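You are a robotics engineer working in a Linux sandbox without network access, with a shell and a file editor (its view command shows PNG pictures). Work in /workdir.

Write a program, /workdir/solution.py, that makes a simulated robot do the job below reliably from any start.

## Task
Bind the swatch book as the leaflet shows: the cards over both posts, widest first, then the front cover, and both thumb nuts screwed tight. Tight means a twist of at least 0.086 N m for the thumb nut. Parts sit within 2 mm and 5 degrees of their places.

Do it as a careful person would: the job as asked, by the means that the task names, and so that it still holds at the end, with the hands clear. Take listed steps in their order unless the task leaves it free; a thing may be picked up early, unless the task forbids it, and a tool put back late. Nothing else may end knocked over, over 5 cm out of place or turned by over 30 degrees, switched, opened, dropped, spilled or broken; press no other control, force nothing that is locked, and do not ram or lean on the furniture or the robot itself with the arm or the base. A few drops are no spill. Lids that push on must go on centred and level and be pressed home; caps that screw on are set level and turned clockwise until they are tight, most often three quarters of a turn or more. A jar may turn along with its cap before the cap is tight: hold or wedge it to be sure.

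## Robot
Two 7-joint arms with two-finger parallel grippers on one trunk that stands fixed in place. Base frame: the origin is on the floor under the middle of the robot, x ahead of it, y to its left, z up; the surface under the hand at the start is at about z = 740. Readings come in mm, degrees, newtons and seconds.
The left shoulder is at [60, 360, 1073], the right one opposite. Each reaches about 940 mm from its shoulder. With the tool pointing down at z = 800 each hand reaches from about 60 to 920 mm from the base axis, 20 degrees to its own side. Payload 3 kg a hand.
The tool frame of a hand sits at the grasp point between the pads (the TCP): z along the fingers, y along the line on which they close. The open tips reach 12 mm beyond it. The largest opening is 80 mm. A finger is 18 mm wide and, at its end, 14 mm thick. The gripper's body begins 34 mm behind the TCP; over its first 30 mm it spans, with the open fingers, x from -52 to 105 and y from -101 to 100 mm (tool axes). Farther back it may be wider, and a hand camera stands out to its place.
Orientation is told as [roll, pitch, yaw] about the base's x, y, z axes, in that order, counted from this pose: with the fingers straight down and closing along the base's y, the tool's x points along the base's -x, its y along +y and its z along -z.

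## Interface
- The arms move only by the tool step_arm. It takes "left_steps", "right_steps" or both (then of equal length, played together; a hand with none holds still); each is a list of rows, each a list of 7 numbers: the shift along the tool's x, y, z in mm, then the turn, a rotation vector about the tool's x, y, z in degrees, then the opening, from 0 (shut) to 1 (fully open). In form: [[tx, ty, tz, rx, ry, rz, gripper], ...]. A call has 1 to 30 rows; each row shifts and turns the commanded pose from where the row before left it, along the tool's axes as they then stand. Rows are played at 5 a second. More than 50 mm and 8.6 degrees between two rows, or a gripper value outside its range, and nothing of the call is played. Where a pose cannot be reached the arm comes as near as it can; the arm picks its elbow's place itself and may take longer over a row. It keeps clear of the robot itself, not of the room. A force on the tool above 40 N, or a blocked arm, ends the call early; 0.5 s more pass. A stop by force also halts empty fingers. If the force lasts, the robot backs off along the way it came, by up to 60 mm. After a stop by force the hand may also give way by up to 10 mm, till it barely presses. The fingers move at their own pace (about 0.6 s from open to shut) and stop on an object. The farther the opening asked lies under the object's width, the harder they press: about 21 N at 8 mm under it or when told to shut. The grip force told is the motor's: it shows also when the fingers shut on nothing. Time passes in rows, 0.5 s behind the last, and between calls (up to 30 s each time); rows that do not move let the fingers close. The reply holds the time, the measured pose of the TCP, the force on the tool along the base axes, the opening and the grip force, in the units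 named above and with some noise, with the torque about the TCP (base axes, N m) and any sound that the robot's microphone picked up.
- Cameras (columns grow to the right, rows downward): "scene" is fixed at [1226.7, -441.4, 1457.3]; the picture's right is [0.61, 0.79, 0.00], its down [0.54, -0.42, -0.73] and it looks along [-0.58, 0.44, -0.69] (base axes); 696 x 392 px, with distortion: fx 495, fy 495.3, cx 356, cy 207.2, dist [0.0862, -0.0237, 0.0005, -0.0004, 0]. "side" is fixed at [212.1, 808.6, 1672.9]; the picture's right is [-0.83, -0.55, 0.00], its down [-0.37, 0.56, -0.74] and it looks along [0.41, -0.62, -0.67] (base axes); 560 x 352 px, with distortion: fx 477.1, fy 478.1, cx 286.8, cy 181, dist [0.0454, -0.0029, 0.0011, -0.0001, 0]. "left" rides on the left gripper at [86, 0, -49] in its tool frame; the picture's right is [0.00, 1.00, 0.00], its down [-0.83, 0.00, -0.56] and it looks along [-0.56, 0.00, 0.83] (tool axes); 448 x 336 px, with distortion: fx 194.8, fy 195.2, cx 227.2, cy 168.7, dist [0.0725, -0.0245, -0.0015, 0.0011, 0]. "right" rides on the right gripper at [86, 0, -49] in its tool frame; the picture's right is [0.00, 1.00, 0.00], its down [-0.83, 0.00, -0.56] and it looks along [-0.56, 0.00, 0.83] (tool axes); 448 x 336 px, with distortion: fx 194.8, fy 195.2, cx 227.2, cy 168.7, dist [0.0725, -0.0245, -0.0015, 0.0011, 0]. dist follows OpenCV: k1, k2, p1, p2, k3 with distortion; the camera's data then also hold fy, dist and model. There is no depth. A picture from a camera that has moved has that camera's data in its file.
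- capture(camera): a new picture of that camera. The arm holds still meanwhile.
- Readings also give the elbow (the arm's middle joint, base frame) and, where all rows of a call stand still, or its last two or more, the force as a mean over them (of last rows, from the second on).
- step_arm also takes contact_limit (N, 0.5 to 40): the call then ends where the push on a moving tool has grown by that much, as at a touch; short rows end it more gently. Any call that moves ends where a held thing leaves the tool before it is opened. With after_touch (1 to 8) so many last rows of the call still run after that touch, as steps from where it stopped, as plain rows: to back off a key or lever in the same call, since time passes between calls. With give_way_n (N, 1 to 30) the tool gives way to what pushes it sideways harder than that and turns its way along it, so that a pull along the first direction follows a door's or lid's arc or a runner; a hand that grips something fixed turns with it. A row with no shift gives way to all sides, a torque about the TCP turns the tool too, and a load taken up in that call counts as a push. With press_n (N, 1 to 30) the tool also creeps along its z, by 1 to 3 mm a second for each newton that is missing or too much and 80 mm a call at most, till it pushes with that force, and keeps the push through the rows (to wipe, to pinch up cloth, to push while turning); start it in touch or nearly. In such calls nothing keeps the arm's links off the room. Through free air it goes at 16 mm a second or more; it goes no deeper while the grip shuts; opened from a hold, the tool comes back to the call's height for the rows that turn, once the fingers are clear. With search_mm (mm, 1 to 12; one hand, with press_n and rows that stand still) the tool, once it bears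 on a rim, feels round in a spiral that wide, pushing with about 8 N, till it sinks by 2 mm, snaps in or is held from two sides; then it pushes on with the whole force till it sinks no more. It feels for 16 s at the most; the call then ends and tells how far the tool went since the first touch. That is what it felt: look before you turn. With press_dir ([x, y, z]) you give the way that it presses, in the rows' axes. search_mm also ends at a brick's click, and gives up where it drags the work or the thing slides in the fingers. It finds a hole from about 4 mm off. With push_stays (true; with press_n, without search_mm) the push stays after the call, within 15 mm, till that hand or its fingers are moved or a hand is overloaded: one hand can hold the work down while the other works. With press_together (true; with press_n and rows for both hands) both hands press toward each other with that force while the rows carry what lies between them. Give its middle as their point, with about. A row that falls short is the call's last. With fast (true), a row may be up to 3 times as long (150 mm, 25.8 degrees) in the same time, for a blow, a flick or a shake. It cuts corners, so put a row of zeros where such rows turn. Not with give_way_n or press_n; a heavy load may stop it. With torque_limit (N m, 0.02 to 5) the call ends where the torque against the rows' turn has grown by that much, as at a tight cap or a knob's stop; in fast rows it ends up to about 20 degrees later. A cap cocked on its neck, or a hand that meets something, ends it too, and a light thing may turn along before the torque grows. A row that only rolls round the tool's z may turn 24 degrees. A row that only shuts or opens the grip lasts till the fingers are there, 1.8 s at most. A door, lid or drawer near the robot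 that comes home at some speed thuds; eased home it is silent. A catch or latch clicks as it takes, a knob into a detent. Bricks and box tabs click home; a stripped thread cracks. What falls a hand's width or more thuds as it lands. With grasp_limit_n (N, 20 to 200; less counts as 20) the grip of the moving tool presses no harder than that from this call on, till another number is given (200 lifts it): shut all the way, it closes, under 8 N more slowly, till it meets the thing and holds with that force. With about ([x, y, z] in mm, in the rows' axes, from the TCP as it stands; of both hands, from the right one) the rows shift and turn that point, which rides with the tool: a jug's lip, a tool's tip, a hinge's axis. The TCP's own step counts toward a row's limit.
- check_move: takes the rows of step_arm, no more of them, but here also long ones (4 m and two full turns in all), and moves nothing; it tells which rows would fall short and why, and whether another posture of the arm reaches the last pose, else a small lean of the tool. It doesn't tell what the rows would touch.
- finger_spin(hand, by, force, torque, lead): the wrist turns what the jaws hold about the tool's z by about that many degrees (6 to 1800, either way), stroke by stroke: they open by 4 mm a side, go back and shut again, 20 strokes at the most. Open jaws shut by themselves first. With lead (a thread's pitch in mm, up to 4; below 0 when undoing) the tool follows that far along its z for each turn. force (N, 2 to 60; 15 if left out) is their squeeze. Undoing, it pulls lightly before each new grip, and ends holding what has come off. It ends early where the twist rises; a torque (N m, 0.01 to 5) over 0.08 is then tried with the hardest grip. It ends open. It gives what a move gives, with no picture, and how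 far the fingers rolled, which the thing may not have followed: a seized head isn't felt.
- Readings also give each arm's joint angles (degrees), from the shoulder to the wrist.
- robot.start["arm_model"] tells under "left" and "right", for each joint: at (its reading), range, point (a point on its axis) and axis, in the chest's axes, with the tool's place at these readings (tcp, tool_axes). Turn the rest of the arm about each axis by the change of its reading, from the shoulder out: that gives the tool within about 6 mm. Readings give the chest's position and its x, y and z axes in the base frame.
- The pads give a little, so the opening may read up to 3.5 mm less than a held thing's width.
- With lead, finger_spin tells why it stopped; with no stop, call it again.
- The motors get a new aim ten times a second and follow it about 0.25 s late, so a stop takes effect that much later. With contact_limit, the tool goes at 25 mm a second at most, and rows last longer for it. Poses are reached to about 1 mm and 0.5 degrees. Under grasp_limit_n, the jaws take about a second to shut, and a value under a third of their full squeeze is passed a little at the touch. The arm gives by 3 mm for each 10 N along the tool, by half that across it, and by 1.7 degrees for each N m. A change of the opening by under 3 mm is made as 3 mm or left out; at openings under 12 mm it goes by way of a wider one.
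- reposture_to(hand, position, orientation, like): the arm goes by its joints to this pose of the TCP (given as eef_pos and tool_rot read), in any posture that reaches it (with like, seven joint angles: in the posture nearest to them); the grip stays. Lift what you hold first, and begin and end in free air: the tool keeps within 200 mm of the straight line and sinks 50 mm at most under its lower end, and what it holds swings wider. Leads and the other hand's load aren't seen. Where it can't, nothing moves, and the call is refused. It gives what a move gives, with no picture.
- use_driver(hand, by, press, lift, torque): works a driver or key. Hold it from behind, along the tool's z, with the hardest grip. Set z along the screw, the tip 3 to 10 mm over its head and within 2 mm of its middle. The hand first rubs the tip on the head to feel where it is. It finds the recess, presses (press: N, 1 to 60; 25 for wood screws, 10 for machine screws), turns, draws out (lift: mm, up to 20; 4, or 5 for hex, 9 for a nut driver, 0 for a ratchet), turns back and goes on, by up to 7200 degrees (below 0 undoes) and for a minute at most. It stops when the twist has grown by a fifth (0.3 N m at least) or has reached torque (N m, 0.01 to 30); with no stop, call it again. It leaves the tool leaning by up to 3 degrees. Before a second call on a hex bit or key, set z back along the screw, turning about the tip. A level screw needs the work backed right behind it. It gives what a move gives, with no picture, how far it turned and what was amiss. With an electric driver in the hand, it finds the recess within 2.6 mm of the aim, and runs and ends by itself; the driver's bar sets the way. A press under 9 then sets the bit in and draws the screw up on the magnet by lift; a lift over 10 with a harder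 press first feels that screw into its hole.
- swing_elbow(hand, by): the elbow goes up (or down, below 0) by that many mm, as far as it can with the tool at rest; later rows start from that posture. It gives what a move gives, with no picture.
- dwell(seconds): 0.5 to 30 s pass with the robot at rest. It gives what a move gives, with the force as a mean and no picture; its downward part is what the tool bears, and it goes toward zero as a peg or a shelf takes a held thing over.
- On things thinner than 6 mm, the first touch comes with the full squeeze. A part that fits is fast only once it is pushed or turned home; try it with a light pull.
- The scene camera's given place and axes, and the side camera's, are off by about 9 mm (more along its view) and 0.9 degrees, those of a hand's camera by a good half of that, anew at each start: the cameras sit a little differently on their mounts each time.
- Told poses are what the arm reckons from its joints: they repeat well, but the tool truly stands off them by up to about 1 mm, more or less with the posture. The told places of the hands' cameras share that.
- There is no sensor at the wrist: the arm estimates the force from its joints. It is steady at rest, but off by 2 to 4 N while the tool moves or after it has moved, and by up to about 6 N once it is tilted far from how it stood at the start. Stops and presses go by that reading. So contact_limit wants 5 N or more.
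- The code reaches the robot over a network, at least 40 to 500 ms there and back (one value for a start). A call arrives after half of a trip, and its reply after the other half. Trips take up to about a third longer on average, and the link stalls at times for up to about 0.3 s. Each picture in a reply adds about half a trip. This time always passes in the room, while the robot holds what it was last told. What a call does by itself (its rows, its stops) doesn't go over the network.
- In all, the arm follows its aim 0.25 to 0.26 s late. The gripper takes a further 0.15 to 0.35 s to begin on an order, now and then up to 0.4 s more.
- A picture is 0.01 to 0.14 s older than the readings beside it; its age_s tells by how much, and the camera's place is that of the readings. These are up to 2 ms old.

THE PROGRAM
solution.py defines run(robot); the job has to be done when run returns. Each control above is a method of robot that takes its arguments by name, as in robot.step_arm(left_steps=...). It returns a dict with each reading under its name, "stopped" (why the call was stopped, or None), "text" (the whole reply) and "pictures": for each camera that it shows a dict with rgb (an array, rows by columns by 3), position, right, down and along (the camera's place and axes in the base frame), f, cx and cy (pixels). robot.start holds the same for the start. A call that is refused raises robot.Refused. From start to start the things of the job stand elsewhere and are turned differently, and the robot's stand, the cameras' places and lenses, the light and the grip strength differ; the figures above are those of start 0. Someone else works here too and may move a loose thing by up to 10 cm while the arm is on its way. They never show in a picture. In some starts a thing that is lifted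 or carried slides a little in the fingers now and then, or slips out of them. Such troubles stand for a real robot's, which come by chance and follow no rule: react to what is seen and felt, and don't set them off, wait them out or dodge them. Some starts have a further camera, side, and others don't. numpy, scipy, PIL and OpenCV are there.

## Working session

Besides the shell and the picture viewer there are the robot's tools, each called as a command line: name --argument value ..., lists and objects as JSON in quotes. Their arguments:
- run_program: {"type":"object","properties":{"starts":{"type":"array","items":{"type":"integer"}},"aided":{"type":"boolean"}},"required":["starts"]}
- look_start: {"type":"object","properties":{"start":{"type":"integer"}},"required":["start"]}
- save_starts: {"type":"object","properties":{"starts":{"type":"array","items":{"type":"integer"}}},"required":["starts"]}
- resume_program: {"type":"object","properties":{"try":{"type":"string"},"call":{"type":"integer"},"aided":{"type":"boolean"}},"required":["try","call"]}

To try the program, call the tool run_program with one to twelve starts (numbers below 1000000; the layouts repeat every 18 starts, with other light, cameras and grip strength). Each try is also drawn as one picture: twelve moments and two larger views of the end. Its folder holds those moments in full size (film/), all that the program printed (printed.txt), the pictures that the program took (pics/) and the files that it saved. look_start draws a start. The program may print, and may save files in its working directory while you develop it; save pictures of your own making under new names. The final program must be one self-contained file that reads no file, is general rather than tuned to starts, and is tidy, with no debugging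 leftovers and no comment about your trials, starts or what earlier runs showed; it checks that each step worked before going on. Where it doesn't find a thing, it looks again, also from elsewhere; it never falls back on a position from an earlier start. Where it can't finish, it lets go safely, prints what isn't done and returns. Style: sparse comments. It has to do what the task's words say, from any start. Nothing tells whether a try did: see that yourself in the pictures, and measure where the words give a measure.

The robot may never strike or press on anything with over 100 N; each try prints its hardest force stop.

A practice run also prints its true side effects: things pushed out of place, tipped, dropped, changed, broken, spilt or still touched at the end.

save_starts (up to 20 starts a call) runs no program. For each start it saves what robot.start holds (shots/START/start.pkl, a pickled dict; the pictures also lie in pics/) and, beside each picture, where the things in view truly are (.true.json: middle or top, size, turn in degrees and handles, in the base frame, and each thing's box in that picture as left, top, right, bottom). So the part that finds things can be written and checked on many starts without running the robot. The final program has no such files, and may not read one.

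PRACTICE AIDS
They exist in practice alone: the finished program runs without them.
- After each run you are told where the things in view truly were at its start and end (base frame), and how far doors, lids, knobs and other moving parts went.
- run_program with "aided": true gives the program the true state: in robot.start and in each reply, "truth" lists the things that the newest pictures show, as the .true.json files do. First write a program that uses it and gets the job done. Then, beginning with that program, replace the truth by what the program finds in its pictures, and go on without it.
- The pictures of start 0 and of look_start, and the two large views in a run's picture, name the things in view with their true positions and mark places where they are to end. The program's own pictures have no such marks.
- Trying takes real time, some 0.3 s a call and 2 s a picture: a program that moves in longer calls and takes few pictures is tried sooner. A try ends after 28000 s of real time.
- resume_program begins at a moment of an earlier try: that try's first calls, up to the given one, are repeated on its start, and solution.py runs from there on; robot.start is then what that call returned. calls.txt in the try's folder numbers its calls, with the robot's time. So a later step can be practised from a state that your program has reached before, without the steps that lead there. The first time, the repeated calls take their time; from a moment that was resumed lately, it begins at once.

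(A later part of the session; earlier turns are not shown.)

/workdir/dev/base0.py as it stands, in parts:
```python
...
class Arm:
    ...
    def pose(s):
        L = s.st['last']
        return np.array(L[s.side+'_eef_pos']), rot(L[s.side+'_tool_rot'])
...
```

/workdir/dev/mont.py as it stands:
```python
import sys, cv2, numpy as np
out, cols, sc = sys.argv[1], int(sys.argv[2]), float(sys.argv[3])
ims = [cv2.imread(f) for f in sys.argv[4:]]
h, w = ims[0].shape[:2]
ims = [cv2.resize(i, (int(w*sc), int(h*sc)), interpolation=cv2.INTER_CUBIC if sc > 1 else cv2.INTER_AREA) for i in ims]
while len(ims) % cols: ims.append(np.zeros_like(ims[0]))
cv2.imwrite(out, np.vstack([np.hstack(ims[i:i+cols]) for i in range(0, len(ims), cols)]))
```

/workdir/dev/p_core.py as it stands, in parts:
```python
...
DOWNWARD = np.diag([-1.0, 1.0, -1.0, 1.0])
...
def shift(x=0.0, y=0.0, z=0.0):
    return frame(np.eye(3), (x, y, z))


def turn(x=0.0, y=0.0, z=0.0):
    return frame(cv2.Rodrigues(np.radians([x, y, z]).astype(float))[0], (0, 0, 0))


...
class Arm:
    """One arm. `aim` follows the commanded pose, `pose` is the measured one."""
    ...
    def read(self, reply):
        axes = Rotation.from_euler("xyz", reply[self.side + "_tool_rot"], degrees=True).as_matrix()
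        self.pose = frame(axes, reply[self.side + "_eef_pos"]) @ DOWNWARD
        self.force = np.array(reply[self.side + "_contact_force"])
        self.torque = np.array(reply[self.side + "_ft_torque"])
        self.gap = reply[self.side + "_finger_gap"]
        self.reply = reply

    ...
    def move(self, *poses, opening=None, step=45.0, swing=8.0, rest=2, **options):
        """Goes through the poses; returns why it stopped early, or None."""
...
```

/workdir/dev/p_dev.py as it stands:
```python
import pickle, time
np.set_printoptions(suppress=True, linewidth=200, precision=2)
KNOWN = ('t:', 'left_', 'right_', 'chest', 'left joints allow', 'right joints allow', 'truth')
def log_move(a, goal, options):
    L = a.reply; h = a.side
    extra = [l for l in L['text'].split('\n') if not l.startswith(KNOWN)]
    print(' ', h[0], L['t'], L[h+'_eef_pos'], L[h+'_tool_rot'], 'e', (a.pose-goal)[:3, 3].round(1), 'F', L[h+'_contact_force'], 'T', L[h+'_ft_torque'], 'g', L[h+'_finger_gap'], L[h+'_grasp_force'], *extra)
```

```bash
cd /workdir; sed -n 2,34p runs/005_start3/printed.txt | sed -E 's/ T \[.*//; s/np.float64//g' | cut -c1-130; grep -A16 '== purple' runs/005_start3/printed.txt | sed -E "s/ T \[[^]]*\]//; s/, \('back.*//" | cut -c1-130; grep "^\[('" runs/005_start3/printed.txt | sed -E "s/, \('back.*//" | tail -n +5
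```

```text
  l 5.4 [659.8, 129.6, 767.9] [0.0, 0.0, 60.1] e [-0.2 -0.4 -0.1] F [4.1, 0.3, -2.3]
(156.02850041734757, (33.40745669758548), (-81.10998559914759)) [21.7, 42.5, -0.7, 104.2, 0.8, 33.3, 80.5]
  l 6.8 [660.5, 130.2, 761.7] [0.0, 0.0, 60.0] e [ 0.5  0.2 -0.3] F [1.6, 0.1, 0.2]
  l 8.1 [660.3, 130.1, 759.8] [0.0, 0.0, 60.0] e [ 0.3  0.1 -0.2] F [1.3, 0.2, -0.3]
  l 9.5 [660.2, 130.1, 758.3] [0.0, 0.0, 60.0] e [0.2 0.1 0.3] F [2.5, -0.6, 1.9]
  l 10.8 [660.3, 130.0, 758.3] [0.0, 0.0, 60.0] e [0.3 0.  2.3] F [1.3, -0.1, 5.4]
  l 12.2 [660.3, 130.0, 758.3] [0.0, 0.0, 60.0] e [0.3 0.  4.3] F [-1.1, 0.9, 9.4]
  l 13.7 [659.6, 129.8, 807.9] [0.0, 0.0, 60.0] e [-0.4 -0.2 -0.1] F [3.1, 2.3, 0.8]
  l 15.4 [660.0, 130.2, 767.8] [0.0, 12.0, 59.9] e [ 0.   0.2 -0.2] F [4.0, 1.6, 2.0]
(145.81977795912837, (38.93454776101397), (-64.18286795291255)) [12.6, 43.7, 7.0, 101.8, 11.3, 37.8, 68.5]
  l 16.8 [660.3, 130.2, 761.8] [0.0, 12.0, 59.9] e [ 0.3  0.2 -0.2] F [3.5, 2.1, 1.7]
  l 18.1 [660.1, 130.3, 759.9] [0.0, 12.0, 59.9] e [ 0.1  0.3 -0.1] F [3.6, 1.9, 1.7]
  l 19.5 [660.3, 130.2, 759.8] [0.0, 12.0, 59.9] e [0.3 0.2 1.8] F [2.6, 1.8, 5.5]
  l 20.8 [660.8, 129.8, 759.7] [0.0, 11.9, 59.9] e [ 0.8 -0.2  3.7] F [1.0, 2.3, 9.7]
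  l 22.2 [660.9, 129.7, 759.7] [0.0, 11.8, 59.9] e [ 0.9 -0.3  5.7] F [0.8, 3.2, 13.5]
  l 23.7 [659.6, 130.1, 808.0] [0.0, 12.0, 59.9] e [-0.4  0.1  0. ] F [1.9, 0.9, -0.4]
  l 25.6 [660.1, 130.2, 767.7] [0.1, 25.1, 60.2] e [ 0.1  0.2 -0.3] F [2.8, -0.7, -0.1]
(129.184659345594, (48.79595371552819), (-52.242054443323696)) [4.5, 46.6, 13.1, 97.8, 20.7, 45.3, 58.7]
  l 27.0 [660.2, 130.4, 761.6] [0.1, 25.1, 60.2] e [ 0.2  0.4 -0.4] F [3.8, 0.4, -0.2]
  l 28.3 [660.5, 130.2, 760.6] [0.0, 25.0, 60.2] e [0.5 0.2 0.6] F [2.7, 0.6, 1.7]
  l 29.6 [660.5, 130.2, 760.6] [0.0, 25.0, 60.2] e [0.5 0.2 2.6] F [2.9, 1.2, 4.9]
  l 31.0 [660.5, 130.2, 760.5] [0.0, 25.0, 60.2] e [0.5 0.2 4.5] F [0.9, 1.7, 9.5]
  l 32.4 [660.5, 130.1, 760.5] [0.0, 25.0, 60.2] e [0.5 0.1 6.5] F [-1.1, 2.2, 13.9]
  l 33.9 [659.6, 130.6, 807.5] [0.1, 25.1, 60.3] e [-0.4  0.6 -0.5] F [3.7, 0.8, 1.6]
  l 35.7 [659.6, 129.9, 767.9] [0.2, 34.8, 60.2] e [-0.4 -0.1 -0.1] F [2.8, 1.1, -1.1]
(115.28787249311358, (57.39402557708486), (-46.39913766837279)) [-0.3, 49.7, 16.4, 94.1, 26.1, 52.2, 53.1]
  l 37.0 [659.6, 129.7, 762.4] [0.2, 34.8, 60.2] e [-0.4 -0.3  0.4] F [2.8, 0.1, 0.6]
  l 38.4 [659.8, 129.9, 761.0] [0.0, 34.8, 60.1] e [-0.2 -0.1  1. ] F [1.0, 0.9, 3.1]
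  l 39.7 [660.1, 129.7, 761.0] [0.0, 34.8, 60.0] e [ 0.1 -0.3  3. ] F [0.7, 0.6, 7.1]
  l 41.0 [660.4, 129.5, 760.9] [0.0, 34.8, 60.0] e [ 0.4 -0.5  4.9] F [-1.2, 0.9, 11.8]
  l 42.4 [660.5, 129.5, 760.8] [0.0, 34.7, 60.0] e [ 0.5 -0.5  6.8] F [-0.7, 1.7, 15.7]
  l 44.0 [659.4, 129.3, 807.8] [0.2, 34.8, 60.2] e [-0.6 -0.7 -0.2] F [2.3, 1.6, 0.3]
  l 47.3 [499.3, 399.8, 949.8] [-0.2, -0.2, 0.0] e [-0.7 -0.2 -0.2] F [3.4, 0.8, -0.4]
== purple swatch card
  r 49.9 [710.2, -255.2, 813.6] [0.0, 19.8, -0.1] e [-0.8 -0.2  0.3] F [0.7, 0.1, 0.0] g 76.0 0.0
  r 51.8 [710.8, -255.2, 763.1] [0.0, 19.8, -0.1] e [-0.2 -0.2 -0.2] F [1.5, -1.2, 0.8] g 76.0 0.1
  r 53.7 [710.8, -255.2, 763.2] [0.0, 19.8, -0.1] e [-0.2 -0.2 -0.1] F [1.6, -1.1, 0.8] g 57.3 20.0
  r 55.3 [710.7, -255.2, 763.2] [0.0, 19.8, -0.1] e [-0.3 -0.2 -0.1] F [1.6, -1.2, 0.8] g 57.1 33.4
  r 57.0 [711.3, -255.2, 808.7] [0.0, 19.8, -0.1] e [ 0.3 -0.2  0.4] F [0.7, 1.1, -0.6] g 57.1 33.8
[('purple swatch card', [711.0, -255.0, 801.0], 0.0, 0, [799.0, 803.0])
  r 61.0 [743.5, -6.3, 808.2] [0.0, 20.1, -89.9] e [ 0.5 -0.3  0.4] F [-1.7, 0.8, -0.4] g 57.1 33.9
  r 62.7 [743.7, -6.2, 789.2] [0.0, 20.1, -89.9] e [ 0.7 -0.2  0.4] F [-1.0, -0.6, -0.1] g 57.1 33.2
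(56.71663557195882, np.float64(43.68278370883733), np.float64(-96.29623550808031)) [26.6, 58.2, -2.7, 72.5, 30.0, 44.4, 94.4]
[('purple swatch card', [744.0, -6.0, 782.0], -90.0, 0, [780.0, 784.0])
  r 65.1 [743.6, -6.4, 781.0] [0.0, 20.1, -89.9] e [ 0.6 -0.4  0.2] F [-0.4, -0.4, 1.2] g 57.1 33.3
[('purple swatch card', [743.0, -6.0, 773.0], -90.0, 0, [771.0, 775.0])
  r 68.4 [743.6, -6.1, 764.5] [0.0, 20.1, -89.9] e [ 0.6 -0.1  0.7] F [1.0, -0.2, 1.8] g 57.1 33.7
  r 70.2 [743.8, -6.2, 764.3] [-0.1, 20.1, -89.9] e [ 0.8 -0.2  0.5] F [1.2, 1.1, 2.5] g 67.8 0.0
  r 71.5 [743.1, -5.6, 808.0] [0.0, 20.1, -89.9] e [0.1 0.4 0.2] F [-2.0, -0.6, 0.8] g 68.2 0.1
[('purple swatch card', [743.0, -6.0, 751.0], -90.0, 0, [750.0, 753.0])
[('orange swatch card', [615.0, 245.0, 800.0], -90.0, 0, [799.0, 802.0])
[('orange swatch card', [745.0, -5.0, 781.0], -90.0, 0, [779.0, 782.0])
[('orange swatch card', [745.0, -5.0, 773.0], -90.0, 0, [771.0, 774.0])
[('orange swatch card', [745.0, -5.0, 754.0], -90.0, 0, [753.0, 756.0])
[('green swatch card', [804.0, 246.0, 800.0], -90.0, 1, [798.0, 802.0])
[('green swatch card', [747.0, -5.0, 781.0], -90.0, 1, [779.0, 783.0])
[('green swatch card', [747.0, -5.0, 773.0], -90.0, 1, [771.0, 774.0])
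[('green swatch card', [747.0, -5.0, 757.0], -90.0, 0, [756.0, 759.0])
[('yellow swatch card', [710.0, -344.0, 801.0], 0.0, 1, [799.0, 803.0])
[('yellow swatch card', [750.0, -4.0, 778.0], -90.0, 2, [776.0, 780.0])
[('yellow swatch card', [751.0, -4.0, 769.0], -90.0, 2, [767.0, 771.0])
[('yellow swatch card', [751.0, -5.0, 760.0], -90.0, 0, [759.0, 762.0])
[('red swatch card', [710.0, -165.0, 801.0], 0.0, 1, [799.0, 803.0])
[('red swatch card', [753.0, -6.0, 780.0], -90.0, 0, [779.0, 782.0])
[('red swatch card', [753.0, -6.0, 772.0], -90.0, 0, [771.0, 774.0])
[('red swatch card', [753.0, -6.0, 763.0], -90.0, 0, [762.0, 765.0])
[('front cover', [709.0, 245.0, 801.0], -89.0, 3, [799.0, 804.0])
[('front cover', [755.0, -5.0, 781.0], -89.0, 3, [779.0, 784.0])
[('front cover', [756.0, -5.0, 774.0], -89.0, 3, [772.0, 777.0])
[('front cover', [756.0, -6.0, 766.0], -90.0, 0, [765.0, 768.0])
```

```bash
cd /workdir/runs/005_start3; F=($(ls pics/*.png | tail -n +5)); python3 /workdir/dev/mont.py /tmp/m.png 4 0.9 ${F[@]:0:4} ${F[@]:12:4} ${F[@]:20:4}
```

```text
(no output)
```

View /tmp/m.png

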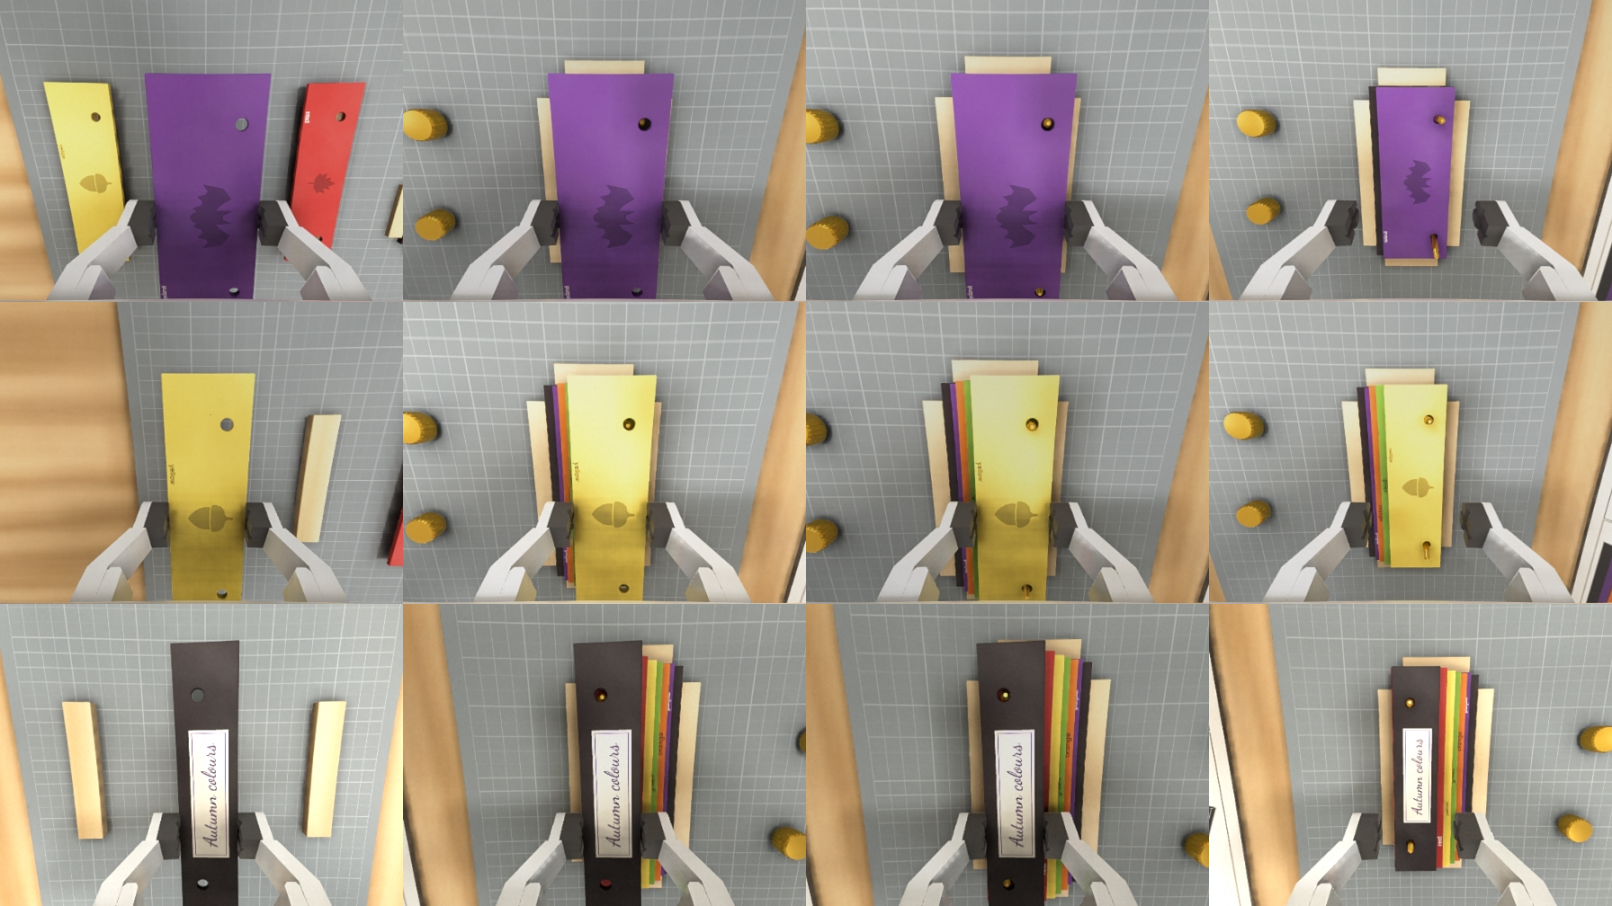

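```bash
cd /workdir
cat dev/p_core.py dev/p_dev.py > solution.py; cat >> solution.py <<'E'
def run(robot):
    L, R = Arm(robot, 'left'), Arm(robot, 'right')
    def truth(a):
        r = robot.capture(camera=a.side)
        print([(t['name'][:5], t['centre'], t['yaw'], t['tilt']) for t in r['truth'] if t['name'] in ('thumb nut', 'back cover') and t['centre'][0] > 700])
    a = L
    H = shift(z=7.5) @ DOWNWARD
    P = shift(625, 42, 752) @ H
    a.move(shift(z=50) @ P, opening=40); a.move(P, step=15); truth(a)
    a.move(opening=15, rest=4); a.move(shift(z=45) @ P, step=15); truth(a)
    Q = shift(761, 47.5, 0) @ H
    a.move(shift(z=800) @ Q); a.move(shift(z=785) @ Q, step=8); truth(a)
    for z in (782, 780, 778, 776, 774):
        a.move(shift(z=z) @ Q)
        if a.pose[2, 3] - a.aim[2, 3] > 2: break
    truth(a)
    for i in range(6):
        r = robot.finger_spin(hand='left', by=180, torque=0.11, lead=0.7); a.read(r); log_move(a, a.aim, {}); truth(a)
E
```

```text
(no output)
```

resume_program --try "005_start3" --call 126 --aided true

```text
start 3: the program ran to its end; ended at 327 s after 25 calls; force stops 0; side effects: none; picture: runs/006_start3/film.png
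truly, at the start (base frame, mm): purple swatch card middle [710.0, -255.0, 755.0], turned 0.0 degrees; orange swatch card middle [615.0, 245.0, 755.0], turned -90.0 degrees; green swatch card middle [805.0, 245.0, 755.0], turned -90.0 degrees; yellow swatch card middle [710.0, -345.0, 755.0], turned 0.0 degrees; red swatch card middle [710.0, -165.0, 755.0], turned 0.0 degrees; front cover middle [710.0, 245.0, 755.0], turned -90.0 degrees; thumb nut middle [625.0, 42.0, 752.0], turned -90.0 degrees; thumb nut middle [616.0, -31.0, 752.0], turned -131.0 degrees; swatch project board middle [710.0, -5.0, 747.0], turned -90.0 degrees; back cover middle [740.0, -5.0, 761.0], turned -90.0 degrees
truly, at the end (base frame, mm): purple swatch card middle [743.0, -6.0, 751.0], turned -90.0 degrees; orange swatch card middle [745.0, -5.0, 754.0], turned -90.0 degrees; green swatch card middle [748.0, -5.0, 757.0], turned -90.0 degrees; yellow swatch card middle [750.0, -5.0, 760.0], turned -90.0 degrees; red swatch card middle [753.0, -5.0, 763.0], turned -90.0 degrees; front cover middle [756.0, -5.0, 766.0], turned -90.0 degrees; thumb nut middle [760.0, 47.0, 776.0], turned -90.0 degrees; thumb nut middle [616.0, -31.0, 752.0], turned -131.0 degrees; back cover middle [740.0, -5.0, 761.0], turned -90.0 degrees; swatch project board middle [710.0, -5.0, 747.0], turned -90.0 degrees; swatch book leaflet middle [1003.0, -37.0, 873.0], turned -90.0 degrees
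 761.0], -90.0, 0)]
  l 222.0 [626.0, 41.4, 760.2] [0.0, 0.1, 0.0] e [ 1.  -0.6  0.7] F [1.6, 1.3, 0.9] T [0.2, 0.13, -0.11] g 19.4 24.3
  l 223.8 [625.5, 41.3, 805.1] [0.0, 0.1, 0.1] e [ 0.5 -0.7  0.6] F [2.9, 1.0, -0.2] T [-0.22, 0.46, -0.17] g 19.4 24.9
[('back ', [740.0, -5.0, 761.0], -90.0, 0)]
  l 226.1 [761.9, 47.6, 807.8] [0.1, 0.1, 0.1] e [0.9 0.1 0.3] F [2.2, 1.8, -1.2] T [0.03, 0.33, 0.1] g 19.4 24.5
  l 227.7 [761.9, 47.2, 793.1] [0.0, 0.1, 0.1] e [ 0.9 -0.3  0.6] F [3.4, -0.5, -1.6] T [0.09, 0.41, 0.0] g 19.4 24.8
[('thumb', [761.0, 47.0, 785.0], -90.0, 0), ('back ', [740.0, -5.0, 761.0], -90.0, 0)]
  l 229.4 [761.7, 47.4, 789.5] [0.0, 0.1, 0.0] e [ 0.7 -0.1  0. ] F [2.8, 0.7, -0.3] T [0.04, 0.31, 0.04] g 19.4 24.1
  l 230.7 [761.8, 47.4, 789.4] [0.0, 0.0, 0.0] e [ 0.8 -0.1  1.9] F [2.8, 1.0, 2.2] T [0.01, 0.31, 0.05] g 19.4 24.4
  l 232.1 [762.0, 47.3, 789.3] [0.0, 0.0, 0.1] e [ 1.  -0.2  3.8] F [1.6, 1.4, 5.8] T [0.04, 0.36, 0.05] g 19.4 24.8
[('thumb', [762.0, 46.0, 782.0], -90.0, 0), ('back ', [740.0, -5.0, 761.0], -90.0, 0)]
  l 240.7 [761.2, 50.1, 782.4] [0.1, -0.1, -179.8] e [ 0.2  2.6 -3.1] F [1.5, 0.8, -1.2] T [-0.02, 0.19, -0.02] g 31.4 0.1 fingers rolled: 180.0 strokes: 2
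[('thumb', [760.0, 47.0, 778.0], 90.0, 0), ('back ', [740.0, -5.0, 761.0], -90.0, 0)]
  l 257.7 [760.5, 48.5, 782.8] [-0.1, 0.2, -179.8] e [-0.5  1.  -2.7] F [2.8, -0.2, 0.5] T [0.18, 0.43, 0.03] g 31.5 0.1 fingers rolled: 180.0 strokes: 2
[('thumb', [760.0, 47.0, 777.0], -90.0, 0), ('back ', [740.0, -5.0, 761.0], -90.0, 0)]
  l 275.0 [760.5, 47.6, 782.2] [-0.2, 0.2, 179.9] e [-0.5  0.1 -3.3] F [2.9, 0.9, 0.4] T [0.09, 0.29, -0.13] g 31.5 0.0 fingers rolled: 180.0 strokes: 2
[('thumb', [760.0, 47.0, 777.0], 90.0, 0), ('back ', [740.0, -5.0, 761.0], -90.0, 0)]
  l 292.0 [760.8, 47.7, 781.8] [-0.1, 0.1, 179.9] e [-0.2  0.2 -3.7] F [4.3, 1.7, 1.0] T [-0.06, 0.35, -0.02] g 31.5 0.1 fingers rolled: 180.0 strokes: 2
[('thumb', [760.0, 47.0, 777.0], -90.0, 0), ('back ', [740.0, -5.0, 761.0], -90.0, 0)]
  l 309.0 [761.2, 47.5, 781.4] [-0.3, 0.3, 179.6] e [ 0.2  0.  -4.1] F [3.3, 0.3, -1.1] T [0.2, 0.39, -0.01] g 31.5 0.0 fingers rolled: 180.0 strokes: 2
[('thumb', [760.0, 47.0, 776.0], 90.0, 0), ('back ', [740.0, -5.0, 761.0], -90.0, 0)]
  l 326.1 [761.0, 47.5, 781.4] [-0.3, 0.6, 179.5] e [ 0.   0.  -4.1] F [2.6, 0.7, 1.0] T [0.1, 0.23, -0.06] g 31.5 0.1 fingers rolled: 180.0 strokes: 2
[('thumb', [760.0, 47.0, 776.0], -90.0, 0), ('back ', [740.0, -5.0, 761.0], -90.0, 0)]
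```

```bash
cd /workdir; cat runs/006_start3/calls.txt | tail -26 | tr '\n' ';'; cat dev/p_core.py dev/p_dev.py > solution.py; cat >> solution.py <<'E'
def run(robot):
    def truth():
        r = robot.capture(camera='left')
        print([(t['name'][:5], t['centre'], t['yaw'], t['tilt'], t['foot_top_z']) for t in r['truth'] if t['name'] in ('thumb nut', 'back cover') and t['centre'][0] > 700])
    print(robot.start.keys())
    for i in range(5):
        r = robot.finger_spin(hand='left', by=360, torque=0.11, lead=0.7); print([l for l in r['text'].split('\n') if not l.startswith(KNOWN)], r['t'], r['left_eef_pos'], r['left_tool_rot']); truth()
E
```

```text
126 214.4 s step_arm;127 217.6 s step_arm;128 219.5 s step_arm;129 219.8 s capture;130 222.0 s step_arm;131 223.8 s step_arm;132 224.0 s capture;133 226.1 s step_arm;134 227.7 s step_arm;135 227.9 s capture;136 229.4 s step_arm;137 230.7 s step_arm;138 232.1 s step_arm;139 232.3 s capture;140 240.7 s finger_spin;141 240.9 s capture;142 257.7 s finger_spin;143 258.0 s capture;144 275.0 s finger_spin;145 275.3 s capture;146 292.0 s finger_spin;147 292.3 s capture;148 309.0 s finger_spin;149 309.3 s capture;150 326.1 s finger_spin;151 326.3 s capture;
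```

resume_program --try "006_start3" --call 150 --aided true

```text
start 3: the program ran to its end; ended at 445 s after 10 calls; force stops 0; side effects: none; picture: runs/007_start3/film.png
truly, at the start (base frame, mm): purple swatch card middle [710.0, -255.0, 755.0], turned 0.0 degrees; orange swatch card middle [615.0, 245.0, 755.0], turned -90.0 degrees; green swatch card middle [805.0, 245.0, 755.0], turned -90.0 degrees; yellow swatch card middle [710.0, -345.0, 755.0], turned 0.0 degrees; red swatch card middle [710.0, -165.0, 755.0], turned 0.0 degrees; front cover middle [710.0, 245.0, 755.0], turned -90.0 degrees; thumb nut middle [625.0, 42.0, 752.0], turned -90.0 degrees; thumb nut middle [616.0, -31.0, 752.0], turned -131.0 degrees; swatch project board middle [710.0, -5.0, 747.0], turned -90.0 degrees; back cover middle [740.0, -5.0, 761.0], turned -90.0 degrees
truly, at the end (base frame, mm): purple swatch card middle [744.0, -6.0, 751.0], turned -90.0 degrees; orange swatch card middle [745.0, -5.0, 754.0], turned -90.0 degrees; green swatch card middle [749.0, -5.0, 757.0], turned -90.0 degrees; yellow swatch card middle [751.0, -5.0, 760.0], turned -90.0 degrees; red swatch card middle [753.0, -6.0, 763.0], turned -89.0 degrees; front cover middle [756.0, -6.0, 766.0], turned -89.0 degrees; thumb nut middle [760.0, 47.0, 774.0], turned -110.0 degrees; thumb nut middle [616.0, -31.0, 752.0], turned -131.0 degrees; back cover middle [740.0, -5.0, 761.0], turned -90.0 degrees; swatch project board middle [710.0, -5.0, 747.0], turned -90.0 degrees; swatch book leaflet middle [1003.0, -37.0, 873.0], turned -90.0 degrees
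dict_keys(['stopped', 'text', 't', 'left_eef_pos', 'left_tool_rot', 'left_contact_force', 'left_mean force', 'left_ft_torque', 'left_finger_gap', 'left_grasp_force', 'left_joint angles', 'left_elbow', 'right_eef_pos', 'right_tool_rot', 'right_contact_force', 'right_mean force', 'right_ft_torque', 'right_finger_gap', 'right_grasp_force', 'right_joint angles', 'right_elbow', 'chest position', 'chest axes', 'fingers rolled', 'strokes', 'truth', 'pictures', 'arm_model'])
['fingers rolled: 360.0', 'strokes: 3'] 354.0 [760.6, 48.1, 780.7] [-0.1, 0.7, 179.3]
[('thumb', [761.0, 47.0, 775.0], -90.0, 0, [769.0, 781.0]), ('back ', [740.0, -5.0, 761.0], -90.0, 0, [746.0, 776.0])]
['fingers rolled: 360.0', 'strokes: 3'] 382.4 [760.2, 49.3, 780.2] [-0.1, 1.4, 179.2]
[('thumb', [760.0, 48.0, 774.0], -89.0, 0, [768.0, 780.0]), ('back ', [740.0, -4.0, 761.0], -90.0, 0, [746.0, 776.0])]
['fingers rolled: 360.0', 'strokes: 3'] 410.1 [760.1, 48.2, 780.3] [0.2, 0.9, 179.2]
[('thumb', [760.0, 48.0, 774.0], -83.0, 0, [768.0, 780.0]), ('back ', [740.0, -4.0, 761.0], -90.0, 0, [746.0, 776.0])]
['fingers rolled: 12.0', 'strokes: 2', 'stopped: the twist at the wrist rose to the torque asked for'] 423.6 [760.0, 48.2, 780.2] [-0.3, 1.2, 153.6]
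[('thumb', [760.0, 47.0, 774.0], -102.0, 0, [768.0, 780.0]), ('back ', [740.0, -5.0, 761.0], -90.0, 0, [746.0, 776.0])]
['fingers rolled: 2.0', 'strokes: 2', 'stopped: the twist at the wrist rose to the torque asked for'] 444.2 [760.1, 47.9, 780.4] [0.4, -1.2, -34.5]
[('thumb', [760.0, 47.0, 774.0], -110.0, 0, [768.0, 780.0]), ('back ', [740.0, -5.0, 761.0], -90.0, 0, [746.0, 776.0])]
```

```bash
cd /workdir
cat dev/p_core.py dev/p_dev.py > solution.py; cat >> solution.py <<'E'
def run(robot):
    global log_move
    def truth():
        r = robot.capture(camera='left')
        print('     ', [(t['name'][:5], t['centre'], t['yaw'], t['tilt']) for t in r['truth'] if t['name'] in ('thumb nut', 'back cover') and t['centre'][0] > 700])
    a = Arm(robot, 'left'); lm = log_move
    def P(ang): return shift(760.4, 47.6, 774.5) @ turn(z=-25+ang) @ shift(z=7) @ turn(y=-15) @ DOWNWARD @ shift(z=-3)
    def quiet(*p, **k):
        global log_move
        log_move = lambda *x: None; a.move(*p, **k); log_move = lm
    quiet(shift(z=40) @ a.aim); quiet(shift(z=40) @ P(-60), shift(z=40) @ P(45)); quiet(P(45), step=15)
    for i in range(5):
        a.move(opening=15, rest=3); s = a.move(*[P(45-k*7.5) for k in range(1, 13)], torque_limit=0.2); truth()
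        if s and i >= 3: break
        quiet(opening=28, rest=3); quiet(P(0), P(45))
    quiet(opening=28, rest=3); quiet(P(45)); a.move(opening=15, rest=3)
    for k in range(1, 23):
        a.move(P(45-k*4), rest=0); 
        if k % 2 == 0: truth()
    a.move(opening=28, rest=3); truth()
E
```

```text
(no output)
```

resume_program --try "007_start3" --call 154 --aided true

```text
start 3: the program ran to its end; ended at 479 s after 64 calls; force stops 0; side effects: none; picture: runs/008_start3/film.png
truly, at the start (base frame, mm): purple swatch card middle [710.0, -255.0, 755.0], turned 0.0 degrees; orange swatch card middle [615.0, 245.0, 755.0], turned -90.0 degrees; green swatch card middle [805.0, 245.0, 755.0], turned -90.0 degrees; yellow swatch card middle [710.0, -345.0, 755.0], turned 0.0 degrees; red swatch card middle [710.0, -165.0, 755.0], turned 0.0 degrees; front cover middle [710.0, 245.0, 755.0], turned -90.0 degrees; thumb nut middle [625.0, 42.0, 752.0], turned -90.0 degrees; thumb nut middle [616.0, -31.0, 752.0], turned -131.0 degrees; swatch project board middle [710.0, -5.0, 747.0], turned -90.0 degrees; back cover middle [740.0, -5.0, 761.0], turned -90.0 degrees
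truly, at the end (base frame, mm): purple swatch card middle [744.0, -5.0, 751.0], turned -90.0 degrees; orange swatch card middle [745.0, -4.0, 754.0], turned -91.0 degrees; green swatch card middle [748.0, -5.0, 757.0], turned -90.0 degrees; yellow swatch card middle [750.0, -5.0, 760.0], turned -90.0 degrees; red swatch card middle [753.0, -5.0, 763.0], turned -90.0 degrees; front cover middle [756.0, -5.0, 766.0], turned -90.0 degrees; thumb nut middle [760.0, 47.0, 774.0], turned -123.0 degrees; thumb nut middle [616.0, -31.0, 752.0], turned -131.0 degrees; back cover middle [740.0, -5.0, 761.0], turned -90.0 degrees; swatch project board middle [710.0, -5.0, 747.0], turned -90.0 degrees; swatch book leaflet middle [1003.0, -37.0, 873.0], turned -90.0 degrees
 [0.17, 0.41, 0.24] g 19.0 20.1
  l 462.8 [760.1, 47.8, 784.6] [-0.1, -15.3, -19.5] e [ 0.4 -0.1  0.2] F [4.0, -0.4, 1.4] T [0.16, 0.42, 0.13] g 19.0 20.3
      [('thumb', [760.0, 47.0, 774.0], -121.0, 0), ('back ', [740.0, -5.0, 761.0], -90.0, 0)]
  l 464.1 [759.9, 47.9, 784.4] [-0.1, -15.3, -23.4] e [ 0.2 -0.   0. ] F [1.3, -1.5, -0.5] T [0.06, 0.16, -0.09] g 19.0 21.2
  l 465.1 [759.9, 47.9, 784.3] [0.1, -15.1, -27.9] e [ 0.2 -0.1 -0.1] F [-0.7, -1.6, 1.7] T [0.22, -0.06, -0.15] g 19.2 20.5
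      [('thumb', [760.0, 47.0, 774.0], -122.0, 0), ('back ', [740.0, -5.0, 761.0], -90.0, 0)]
  l 466.5 [760.0, 48.1, 784.3] [0.1, -15.2, -31.7] e [ 0.3  0.1 -0.1] F [1.2, -1.3, -0.1] T [0.04, 0.0, 0.01] g 19.4 21.5
  l 467.4 [759.9, 48.3, 784.3] [0.0, -15.2, -35.8] e [ 0.1  0.2 -0.1] F [2.1, -2.0, 0.3] T [0.05, 0.22, -0.07] g 19.2 21.1
      [('thumb', [760.0, 47.0, 774.0], -122.0, 0), ('back ', [740.0, -5.0, 761.0], -90.0, 0)]
  l 468.7 [760.1, 48.7, 784.2] [0.0, -15.2, -39.8] e [ 0.3  0.6 -0.2] F [3.4, -0.5, 0.6] T [0.16, 0.41, -0.2] g 19.0 20.9
  l 469.7 [760.2, 48.7, 784.2] [0.1, -15.2, -44.0] e [ 0.4  0.6 -0.2] F [2.7, 0.4, 0.2] T [-0.03, 0.43, -0.06] g 19.0 20.2
      [('thumb', [760.0, 47.0, 774.0], -122.0, 0), ('back ', [740.0, -5.0, 761.0], -90.0, 0)]
  l 471.0 [760.0, 48.7, 784.2] [0.0, -15.2, -47.7] e [ 0.1  0.5 -0.2] F [3.0, -2.7, -0.5] T [0.09, 0.17, 0.19] g 19.0 20.5
  l 472.0 [760.0, 48.9, 784.1] [0.0, -15.2, -51.8] e [ 0.1  0.7 -0.3] F [2.3, 1.2, -0.6] T [-0.09, 0.15, 0.04] g 19.0 19.8
      [('thumb', [760.0, 47.0, 774.0], -123.0, 0), ('back ', [740.0, -5.0, 761.0], -90.0, 0)]
  l 473.3 [760.2, 48.8, 784.1] [0.0, -15.2, -55.7] e [ 0.2  0.6 -0.3] F [2.2, 1.2, 1.1] T [-0.05, 0.33, 0.03] g 19.0 21.2
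  l 474.2 [760.2, 49.0, 784.1] [0.0, -15.2, -59.7] e [ 0.2  0.7 -0.3] F [2.5, 1.0, 0.0] T [0.04, 0.29, -0.06] g 19.4 21.2
      [('thumb', [760.0, 47.0, 774.0], -123.0, 0), ('back ', [740.0, -5.0, 761.0], -90.0, 0)]
  l 475.6 [760.3, 49.0, 784.1] [0.0, -15.2, -64.0] e [ 0.2  0.7 -0.3] F [2.4, 0.3, 0.8] T [0.04, 0.24, -0.16] g 19.4 21.3
  l 476.5 [760.4, 48.9, 784.1] [0.0, -15.1, -68.0] e [ 0.3  0.6 -0.3] F [1.4, 1.1, 1.3] T [0.12, 0.18, -0.09] g 19.2 20.5
      [('thumb', [760.0, 47.0, 774.0], -123.0, 0), ('back ', [740.0, -5.0, 761.0], -90.0, 0)]
  l 478.7 [760.5, 49.5, 785.2] [0.1, -15.2, -68.0] e [0.4 1.2 0.8] F [1.3, 2.1, 1.5] T [-0.01, 0.21, -0.12] g 28.2 0.1
      [('thumb', [760.0, 47.0, 774.0], -123.0, 0), ('back ', [740.0, -5.0, 761.0], -90.0, 0)]
```

```bash
cd /workdir; head -45 runs/008_start3/printed.txt | sed -E "s/ e \[[^]]*\]//; s/\.0,/,/g" | cut -c1-170
```

```text
  l 394.2 [759.7, 47, 784.7] [0.3, -14.6, 19.9] F [1.4, 3, 0.4] T [-0.04, 0.03, -0.05] g 18.9 23.2
  l 398.2 [760.1, 47.9, 784.2] [-0.1, -14.7, -69.7] F [1.3, 3.6, -1.0] T [-0.03, 0.09, -0.13] g 18.9 22.4
      [('thumb', [760, 47, 774.0], -177, 0), ('back ', [740, -5, 761.0], -90, 0)]
  l 406.1 [760.1, 46.8, 784.4] [0.4, -14.8, 20.1] F [3.3, 2, -0.7] T [-0.06, 0.39, -0.05] g 19.0 20.3
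  l 411.2 [760, 47.8, 783.9] [0, -14.8, -69.7] F [3.2, 0.2, -1.5] T [0.1, 0.49, 0.01] g 19.0 20.2
      [('thumb', [760, 47, 774.0], 94, 0), ('back ', [740, -5, 761.0], -90, 0)]
  l 419.1 [759.7, 46.6, 784.1] [0.1, -15, 20.1] F [2.8, 1.4, -1.2] T [0.12, 0.14, -0.06] g 19.0 20.3
  l 424.3 [760, 47.8, 783.7] [0, -14.7, -69.6] F [2.3, 1.4, 0.8] T [0.1, 0.35, -0.05] g 19.0 20.7
      [('thumb', [760, 47, 774.0], 4, 0), ('back ', [740, -5, 761.0], -90, 0)]
  l 432.0 [759.1, 46.8, 784.2] [0.1, -14.6, 19.9] F [2.5, 2.1, 0.2] T [-0.08, 0.32, 0.03] g 18.9 19.8
  l 436.4 [760, 48.1, 783.8] [-0.1, -14.7, -69.9] F [2.6, -0.3, 0.4] T [0.26, 0.49, -0.09] g 18.9 20.8
      [('thumb', [760, 47, 774.0], -85, 0), ('back ', [740, -5, 761.0], -90, 0)]
  l 444.1 [759.6, 46.6, 784.3] [0.3, -14.8, 19.9] F [0.8, 2, 0.6] T [-0.09, 0.2, -0.02] g 18.9 20.2
  l 445.5 [759.5, 46.8, 784.4] [0.2, -14.9, 9.4] F [2.7, 0.7, 0.7] T [0.27, 0.21, 0.18] g 19.0 20.8 stopped in row 3 (left hand): the torque grew by the amount asked; the
      [('thumb', [760, 47, 774.0], -96, 0), ('back ', [740, -5, 761.0], -90, 0)]
  l 451.0 [760.1, 47.1, 784.7] [-0.1, -14.9, 20.0] F [1.3, -0.4, 1.2] T [0.13, 0.4, -0.04] g 19.0 26.4
  l 452.8 [760.1, 47, 784.7] [0, -15, 16.1] F [1.5, 0.3, 0.1] T [-0.01, 0.37, 0.03] g 19.0 20.6
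  l 453.7 [760.1, 47.2, 784.7] [0, -15, 11.9] F [1, 0, 1.2] T [0.07, 0.13, -0.13] g 19.0 19.7
      [('thumb', [760, 47, 774.0], -96, 0), ('back ', [740, -5, 761.0], -90, 0)]
  l 455.0 [760.3, 47, 784.7] [0, -15.1, 8.1] F [1.7, -0.4, 1.2] T [0.15, 0.25, -0.08] g 19.0 20.2
  l 456.0 [760.1, 47.5, 784.7] [0, -15.1, 4.2] F [2.3, -0.9, 0.0] T [0.18, 0.26, -0.03] g 19.0 20.5
      [('thumb', [760, 47, 774.0], -101, 0), ('back ', [740, -5, 761.0], -90, 0)]
  l 457.3 [760.2, 47.6, 784.6] [0.1, -15.1, 0.3] F [2.4, -0.4, 2.1] T [0.02, 0.32, -0.09] g 19.0 19.8
  l 458.2 [760.2, 47.6, 784.6] [0.1, -15.1, -3.8] F [0.9, 1.2, 0.3] T [0.05, 0.11, 0.08] g 19.0 19.6
      [('thumb', [760, 47, 774.0], -108, 0), ('back ', [740, -5, 761.0], -90, 0)]
  l 459.6 [760.5, 47.5, 784.6] [0.1, -15.1, -7.7] F [2.5, -1.3, -0.1] T [0.42, 0.07, -0.08] g 19.0 20.3
  l 460.5 [760, 47.7, 784.7] [0, -15.2, -11.5] F [2.8, -1.1, -0.3] T [0.24, 0.2, 0.3] g 19.0 20.1
      [('thumb', [760, 47, 774.0], -114, 0), ('back ', [740, -5, 761.0], -90, 0)]
  l 461.8 [760.1, 47.8, 784.6] [0, -15.2, -15.6] F [3.7, -0.8, 0.8] T [0.17, 0.41, 0.24] g 19.0 20.1
  l 462.8 [760.1, 47.8, 784.6] [-0.1, -15.3, -19.5] F [4, -0.4, 1.4] T [0.16, 0.42, 0.13] g 19.0 20.3
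      [('thumb', [760, 47, 774.0], -121, 0), ('back ', [740, -5, 761.0], -90, 0)]
  l 464.1 [759.9, 47.9, 784.4] [-0.1, -15.3, -23.4] F [1.3, -1.5, -0.5] T [0.06, 0.16, -0.09] g 19.0 21.2
  l 465.1 [759.9, 47.9, 784.3] [0.1, -15.1, -27.9] F [-0.7, -1.6, 1.7] T [0.22, -0.06, -0.15] g 19.2 20.5
      [('thumb', [760, 47, 774.0], -122, 0), ('back ', [740, -5, 761.0], -90, 0)]
  l 466.5 [760, 48.1, 784.3] [0.1, -15.2, -31.7] F [1.2, -1.3, -0.1] T [0.04, 0, 0.01] g 19.4 21.5
  l 467.4 [759.9, 48.3, 784.3] [0, -15.2, -35.8] F [2.1, -2, 0.3] T [0.05, 0.22, -0.07] g 19.2 21.1
      [('thumb', [760, 47, 774.0], -122, 0), ('back ', [740, -5, 761.0], -90, 0)]
  l 468.7 [760.1, 48.7, 784.2] [0, -15.2, -39.8] F [3.4, -0.5, 0.6] T [0.16, 0.41, -0.2] g 19.0 20.9
  l 469.7 [760.2, 48.7, 784.2] [0.1, -15.2, -44.0] F [2.7, 0.4, 0.2] T [-0.03, 0.43, -0.06] g 19.0 20.2
      [('thumb', [760, 47, 774.0], -122, 0), ('back ', [740, -5, 761.0], -90, 0)]
  l 471.0 [760, 48.7, 784.2] [0, -15.2, -47.7] F [3, -2.7, -0.5] T [0.09, 0.17, 0.19] g 19.0 20.5
  l 472.0 [760, 48.9, 784.1] [0, -15.2, -51.8] F [2.3, 1.2, -0.6] T [-0.09, 0.15, 0.04] g 19.0 19.8
      [('thumb', [760, 47, 774.0], -123, 0), ('back ', [740, -5, 761.0], -90, 0)]
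  l 473.3 [760.2, 48.8, 784.1] [0, -15.2, -55.7] F [2.2, 1.2, 1.1] T [-0.05, 0.33, 0.03] g 19.0 21.2
  l 474.2 [760.2, 49, 784.1] [0, -15.2, -59.7] F [2.5, 1, 0.0] T [0.04, 0.29, -0.06] g 19.4 21.2
```

```bash
cd /workdir; grep stopped runs/008_start3/printed.txt | cut -c120-500; cat dev/p_core.py dev/p_dev.py > solution.py; cat >> solution.py <<'E'
def run(robot):
    global log_move
    def truth():
        r = robot.capture(camera='left')
        return [(t['centre'], t['yaw'], t['tilt']) for t in r['truth'] if t['name'] in ('thumb nut', 'back cover') and t['centre'][0] > 700]
    a = Arm(robot, 'left')
    log_move = lambda a, *x: [print('   !!', l) for l in a.reply['text'].split('\n') if not l.startswith(KNOWN)]
    def P(ang): return shift(760.4, 47.6, 774.5) @ turn(z=-25+ang) @ shift(z=7) @ turn(y=-15) @ DOWNWARD @ shift(z=-3)
    a.move(shift(z=40) @ a.aim); a.move(shift(z=40) @ P(-60), shift(z=40) @ P(45)); a.move(P(45), step=15)
    for op, lim in [(15,0)]*3+[(19,0),(19,0),(18.5,0),(18,0),(18,0),(17,0),(17,0),(16,0),(16,0),(15,0),(15,0),(13,0),(11,0),(8,0),(0,0),(0,40),(0,60),(0,100)]:
        a.move(opening=op, rest=5, **({'grasp_limit_n': lim} if lim else {})); g = a.reply['left_grasp_force']; tz = []; gaps = [a.gap]
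        for j in range(4):
            a.move(*[P(45-(3*j+k)*7.5) for k in range(1, 4)], rest=0); tz.append(float(a.torque[2])); gaps.append(a.gap)
        print(op, lim, g, a.reply['left_grasp_force'], tz, gaps, truth())
        a.move(opening=28, rest=3); a.move(P(0), P(45))
E
```

```text
stopped in row 3 (left hand): the torque grew by the amount asked; the commanded pose is now the measured one
```

resume_program --try "007_start3" --call 154 --aided true

```text
start 3: the program ran to its end; ended at 673 s after 171 calls; force stops 0; side effects: none; picture: runs/009_start3/film.png
truly, at the start (base frame, mm): purple swatch card middle [710.0, -255.0, 755.0], turned 0.0 degrees; orange swatch card middle [615.0, 245.0, 755.0], turned -90.0 degrees; green swatch card middle [805.0, 245.0, 755.0], turned -90.0 degrees; yellow swatch card middle [710.0, -345.0, 755.0], turned 0.0 degrees; red swatch card middle [710.0, -165.0, 755.0], turned 0.0 degrees; front cover middle [710.0, 245.0, 755.0], turned -90.0 degrees; thumb nut middle [625.0, 42.0, 752.0], turned -90.0 degrees; thumb nut middle [616.0, -31.0, 752.0], turned -131.0 degrees; swatch project board middle [710.0, -5.0, 747.0], turned -90.0 degrees; back cover middle [740.0, -5.0, 761.0], turned -90.0 degrees
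truly, at the end (base frame, mm): purple swatch card middle [743.0, -6.0, 751.0], turned -90.0 degrees; orange swatch card middle [744.0, -5.0, 754.0], turned -90.0 degrees; green swatch card middle [747.0, -5.0, 757.0], turned -90.0 degrees; yellow swatch card middle [749.0, -5.0, 760.0], turned -90.0 degrees; red swatch card middle [752.0, -5.0, 763.0], turned -90.0 degrees; front cover middle [755.0, -5.0, 766.0], turned -90.0 degrees; thumb nut middle [759.0, 47.0, 774.0], turned -146.0 degrees; thumb nut middle [616.0, -31.0, 752.0], turned -131.0 degrees; back cover middle [739.0, -5.0, 761.0], turned -90.0 degrees; swatch project board middle [710.0, -5.0, 747.0], turned -90.0 degrees; swatch book leaflet middle [1003.0, -37.0, 873.0], turned -90.0 degrees
18.9, 18.9] [([761.0, 46.0, 774.0], -83.0, 0), ([740.0, -5.0, 761.0], -90.0, 0)]
19 0 1.9 2.1 [0.0, -0.04, -0.05, -0.29] [19.4, 19.7, 19.8, 19.8, 19.4] [([760.0, 47.0, 774.0], -84.0, 0), ([740.0, -5.0, 761.0], -90.0, 0)]
18.5 0 3.5 6.5 [-0.05, -0.07, 0.0, -0.22] [19.4, 19.4, 19.7, 19.4, 19.5] [([760.0, 46.0, 774.0], -90.0, 0), ([740.0, -6.0, 761.0], -90.0, 0)]
18 0 9.6 10.8 [-0.09, 0.04, -0.1, 0.03] [19.4, 19.5, 19.2, 19.5, 19.5] [([760.0, 46.0, 774.0], -101.0, 0), ([740.0, -6.0, 761.0], -90.0, 0)]
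18 0 10.0 9.7 [0.17, -0.1, 0.07, -0.05] [19.5, 19.4, 19.2, 19.5, 19.5] [([760.0, 46.0, 774.0], -102.0, 0), ([740.0, -6.0, 761.0], -90.0, 0)]
17 0 16.2 14.9 [-0.09, -0.23, -0.14, -0.13] [19.4, 19.0, 19.4, 19.2, 19.0] [([760.0, 46.0, 774.0], -116.0, 0), ([740.0, -6.0, 761.0], -90.0, 0)]
17 0 13.6 13.3 [-0.1, -0.12, -0.05, -0.2] [19.0, 19.4, 19.5, 19.4, 19.0] [([760.0, 46.0, 774.0], -117.0, 0), ([740.0, -6.0, 761.0], -90.0, 0)]
16 0 17.0 17.2 [-0.22, 0.0, 0.01, -0.11] [19.0, 19.4, 19.4, 19.0, 19.0] [([760.0, 46.0, 774.0], -120.0, 0), ([740.0, -6.0, 761.0], -90.0, 0)]
16 0 19.3 20.4 [-0.13, -0.03, -0.03, -0.05] [19.0, 19.4, 19.0, 19.0, 19.2] [([759.0, 46.0, 774.0], -123.0, 0), ([740.0, -6.0, 761.0], -90.0, 0)]
15 0 21.2 21.3 [-0.06, -0.02, -0.06, 0.22] [19.0, 19.4, 19.0, 19.0, 19.2] [([759.0, 46.0, 774.0], -124.0, 1), ([739.0, -6.0, 761.0], -90.0, 1)]
15 0 21.1 21.1 [0.01, 0.15, -0.24, -0.28] [19.2, 19.4, 19.0, 19.0, 19.4] [([759.0, 46.0, 774.0], -125.0, 0), ([739.0, -6.0, 761.0], -90.0, 0)]
13 0 33.7 34.0 [0.2, -0.21, 0.09, 0.08] [19.0, 18.9, 19.0, 19.0, 18.9] [([759.0, 46.0, 774.0], -141.0, 1), ([739.0, -6.0, 761.0], -90.0, 1)]
11 0 27.8 27.7 [-0.06, -0.14, 0.04, 0.01] [18.9, 18.9, 19.0, 19.0, 18.9] [([759.0, 46.0, 775.0], -142.0, 1), ([739.0, -6.0, 761.0], -90.0, 1)]
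8 0 33.9 33.8 [-0.01, 0.11, 0.35, 0.12] [18.9, 18.9, 19.0, 19.0, 18.9] [([759.0, 46.0, 774.0], -143.0, 1), ([739.0, -6.0, 761.0], -90.0, 1)]
0 0 34.2 33.8 [-0.17, 0.17, 0.08, 0.11] [18.9, 18.9, 19.0, 18.9, 18.9] [([759.0, 46.0, 775.0], -144.0, 1), ([739.0, -6.0, 761.0], -90.0, 1)]
0 40 34.3 33.7 [-0.07, 0.17, 0.35, 0.06] [18.9, 18.9, 19.0, 18.9, 18.9] [([759.0, 47.0, 775.0], -144.0, 1), ([739.0, -5.0, 761.0], -90.0, 1)]
0 60 33.5 34.0 [-0.14, -0.03, 0.1, 0.14] [18.7, 18.9, 19.0, 18.9, 18.9] [([759.0, 46.0, 774.0], -145.0, 0), ([739.0, -5.0, 761.0], -90.0, 0)]
0 100 34.6 34.0 [-0.11, -0.04, 0.1, -0.1] [18.7, 18.9, 19.0, 18.9, 18.9] [([759.0, 47.0, 774.0], -146.0, 1), ([739.0, -5.0, 761.0], -90.0, 1)]
```

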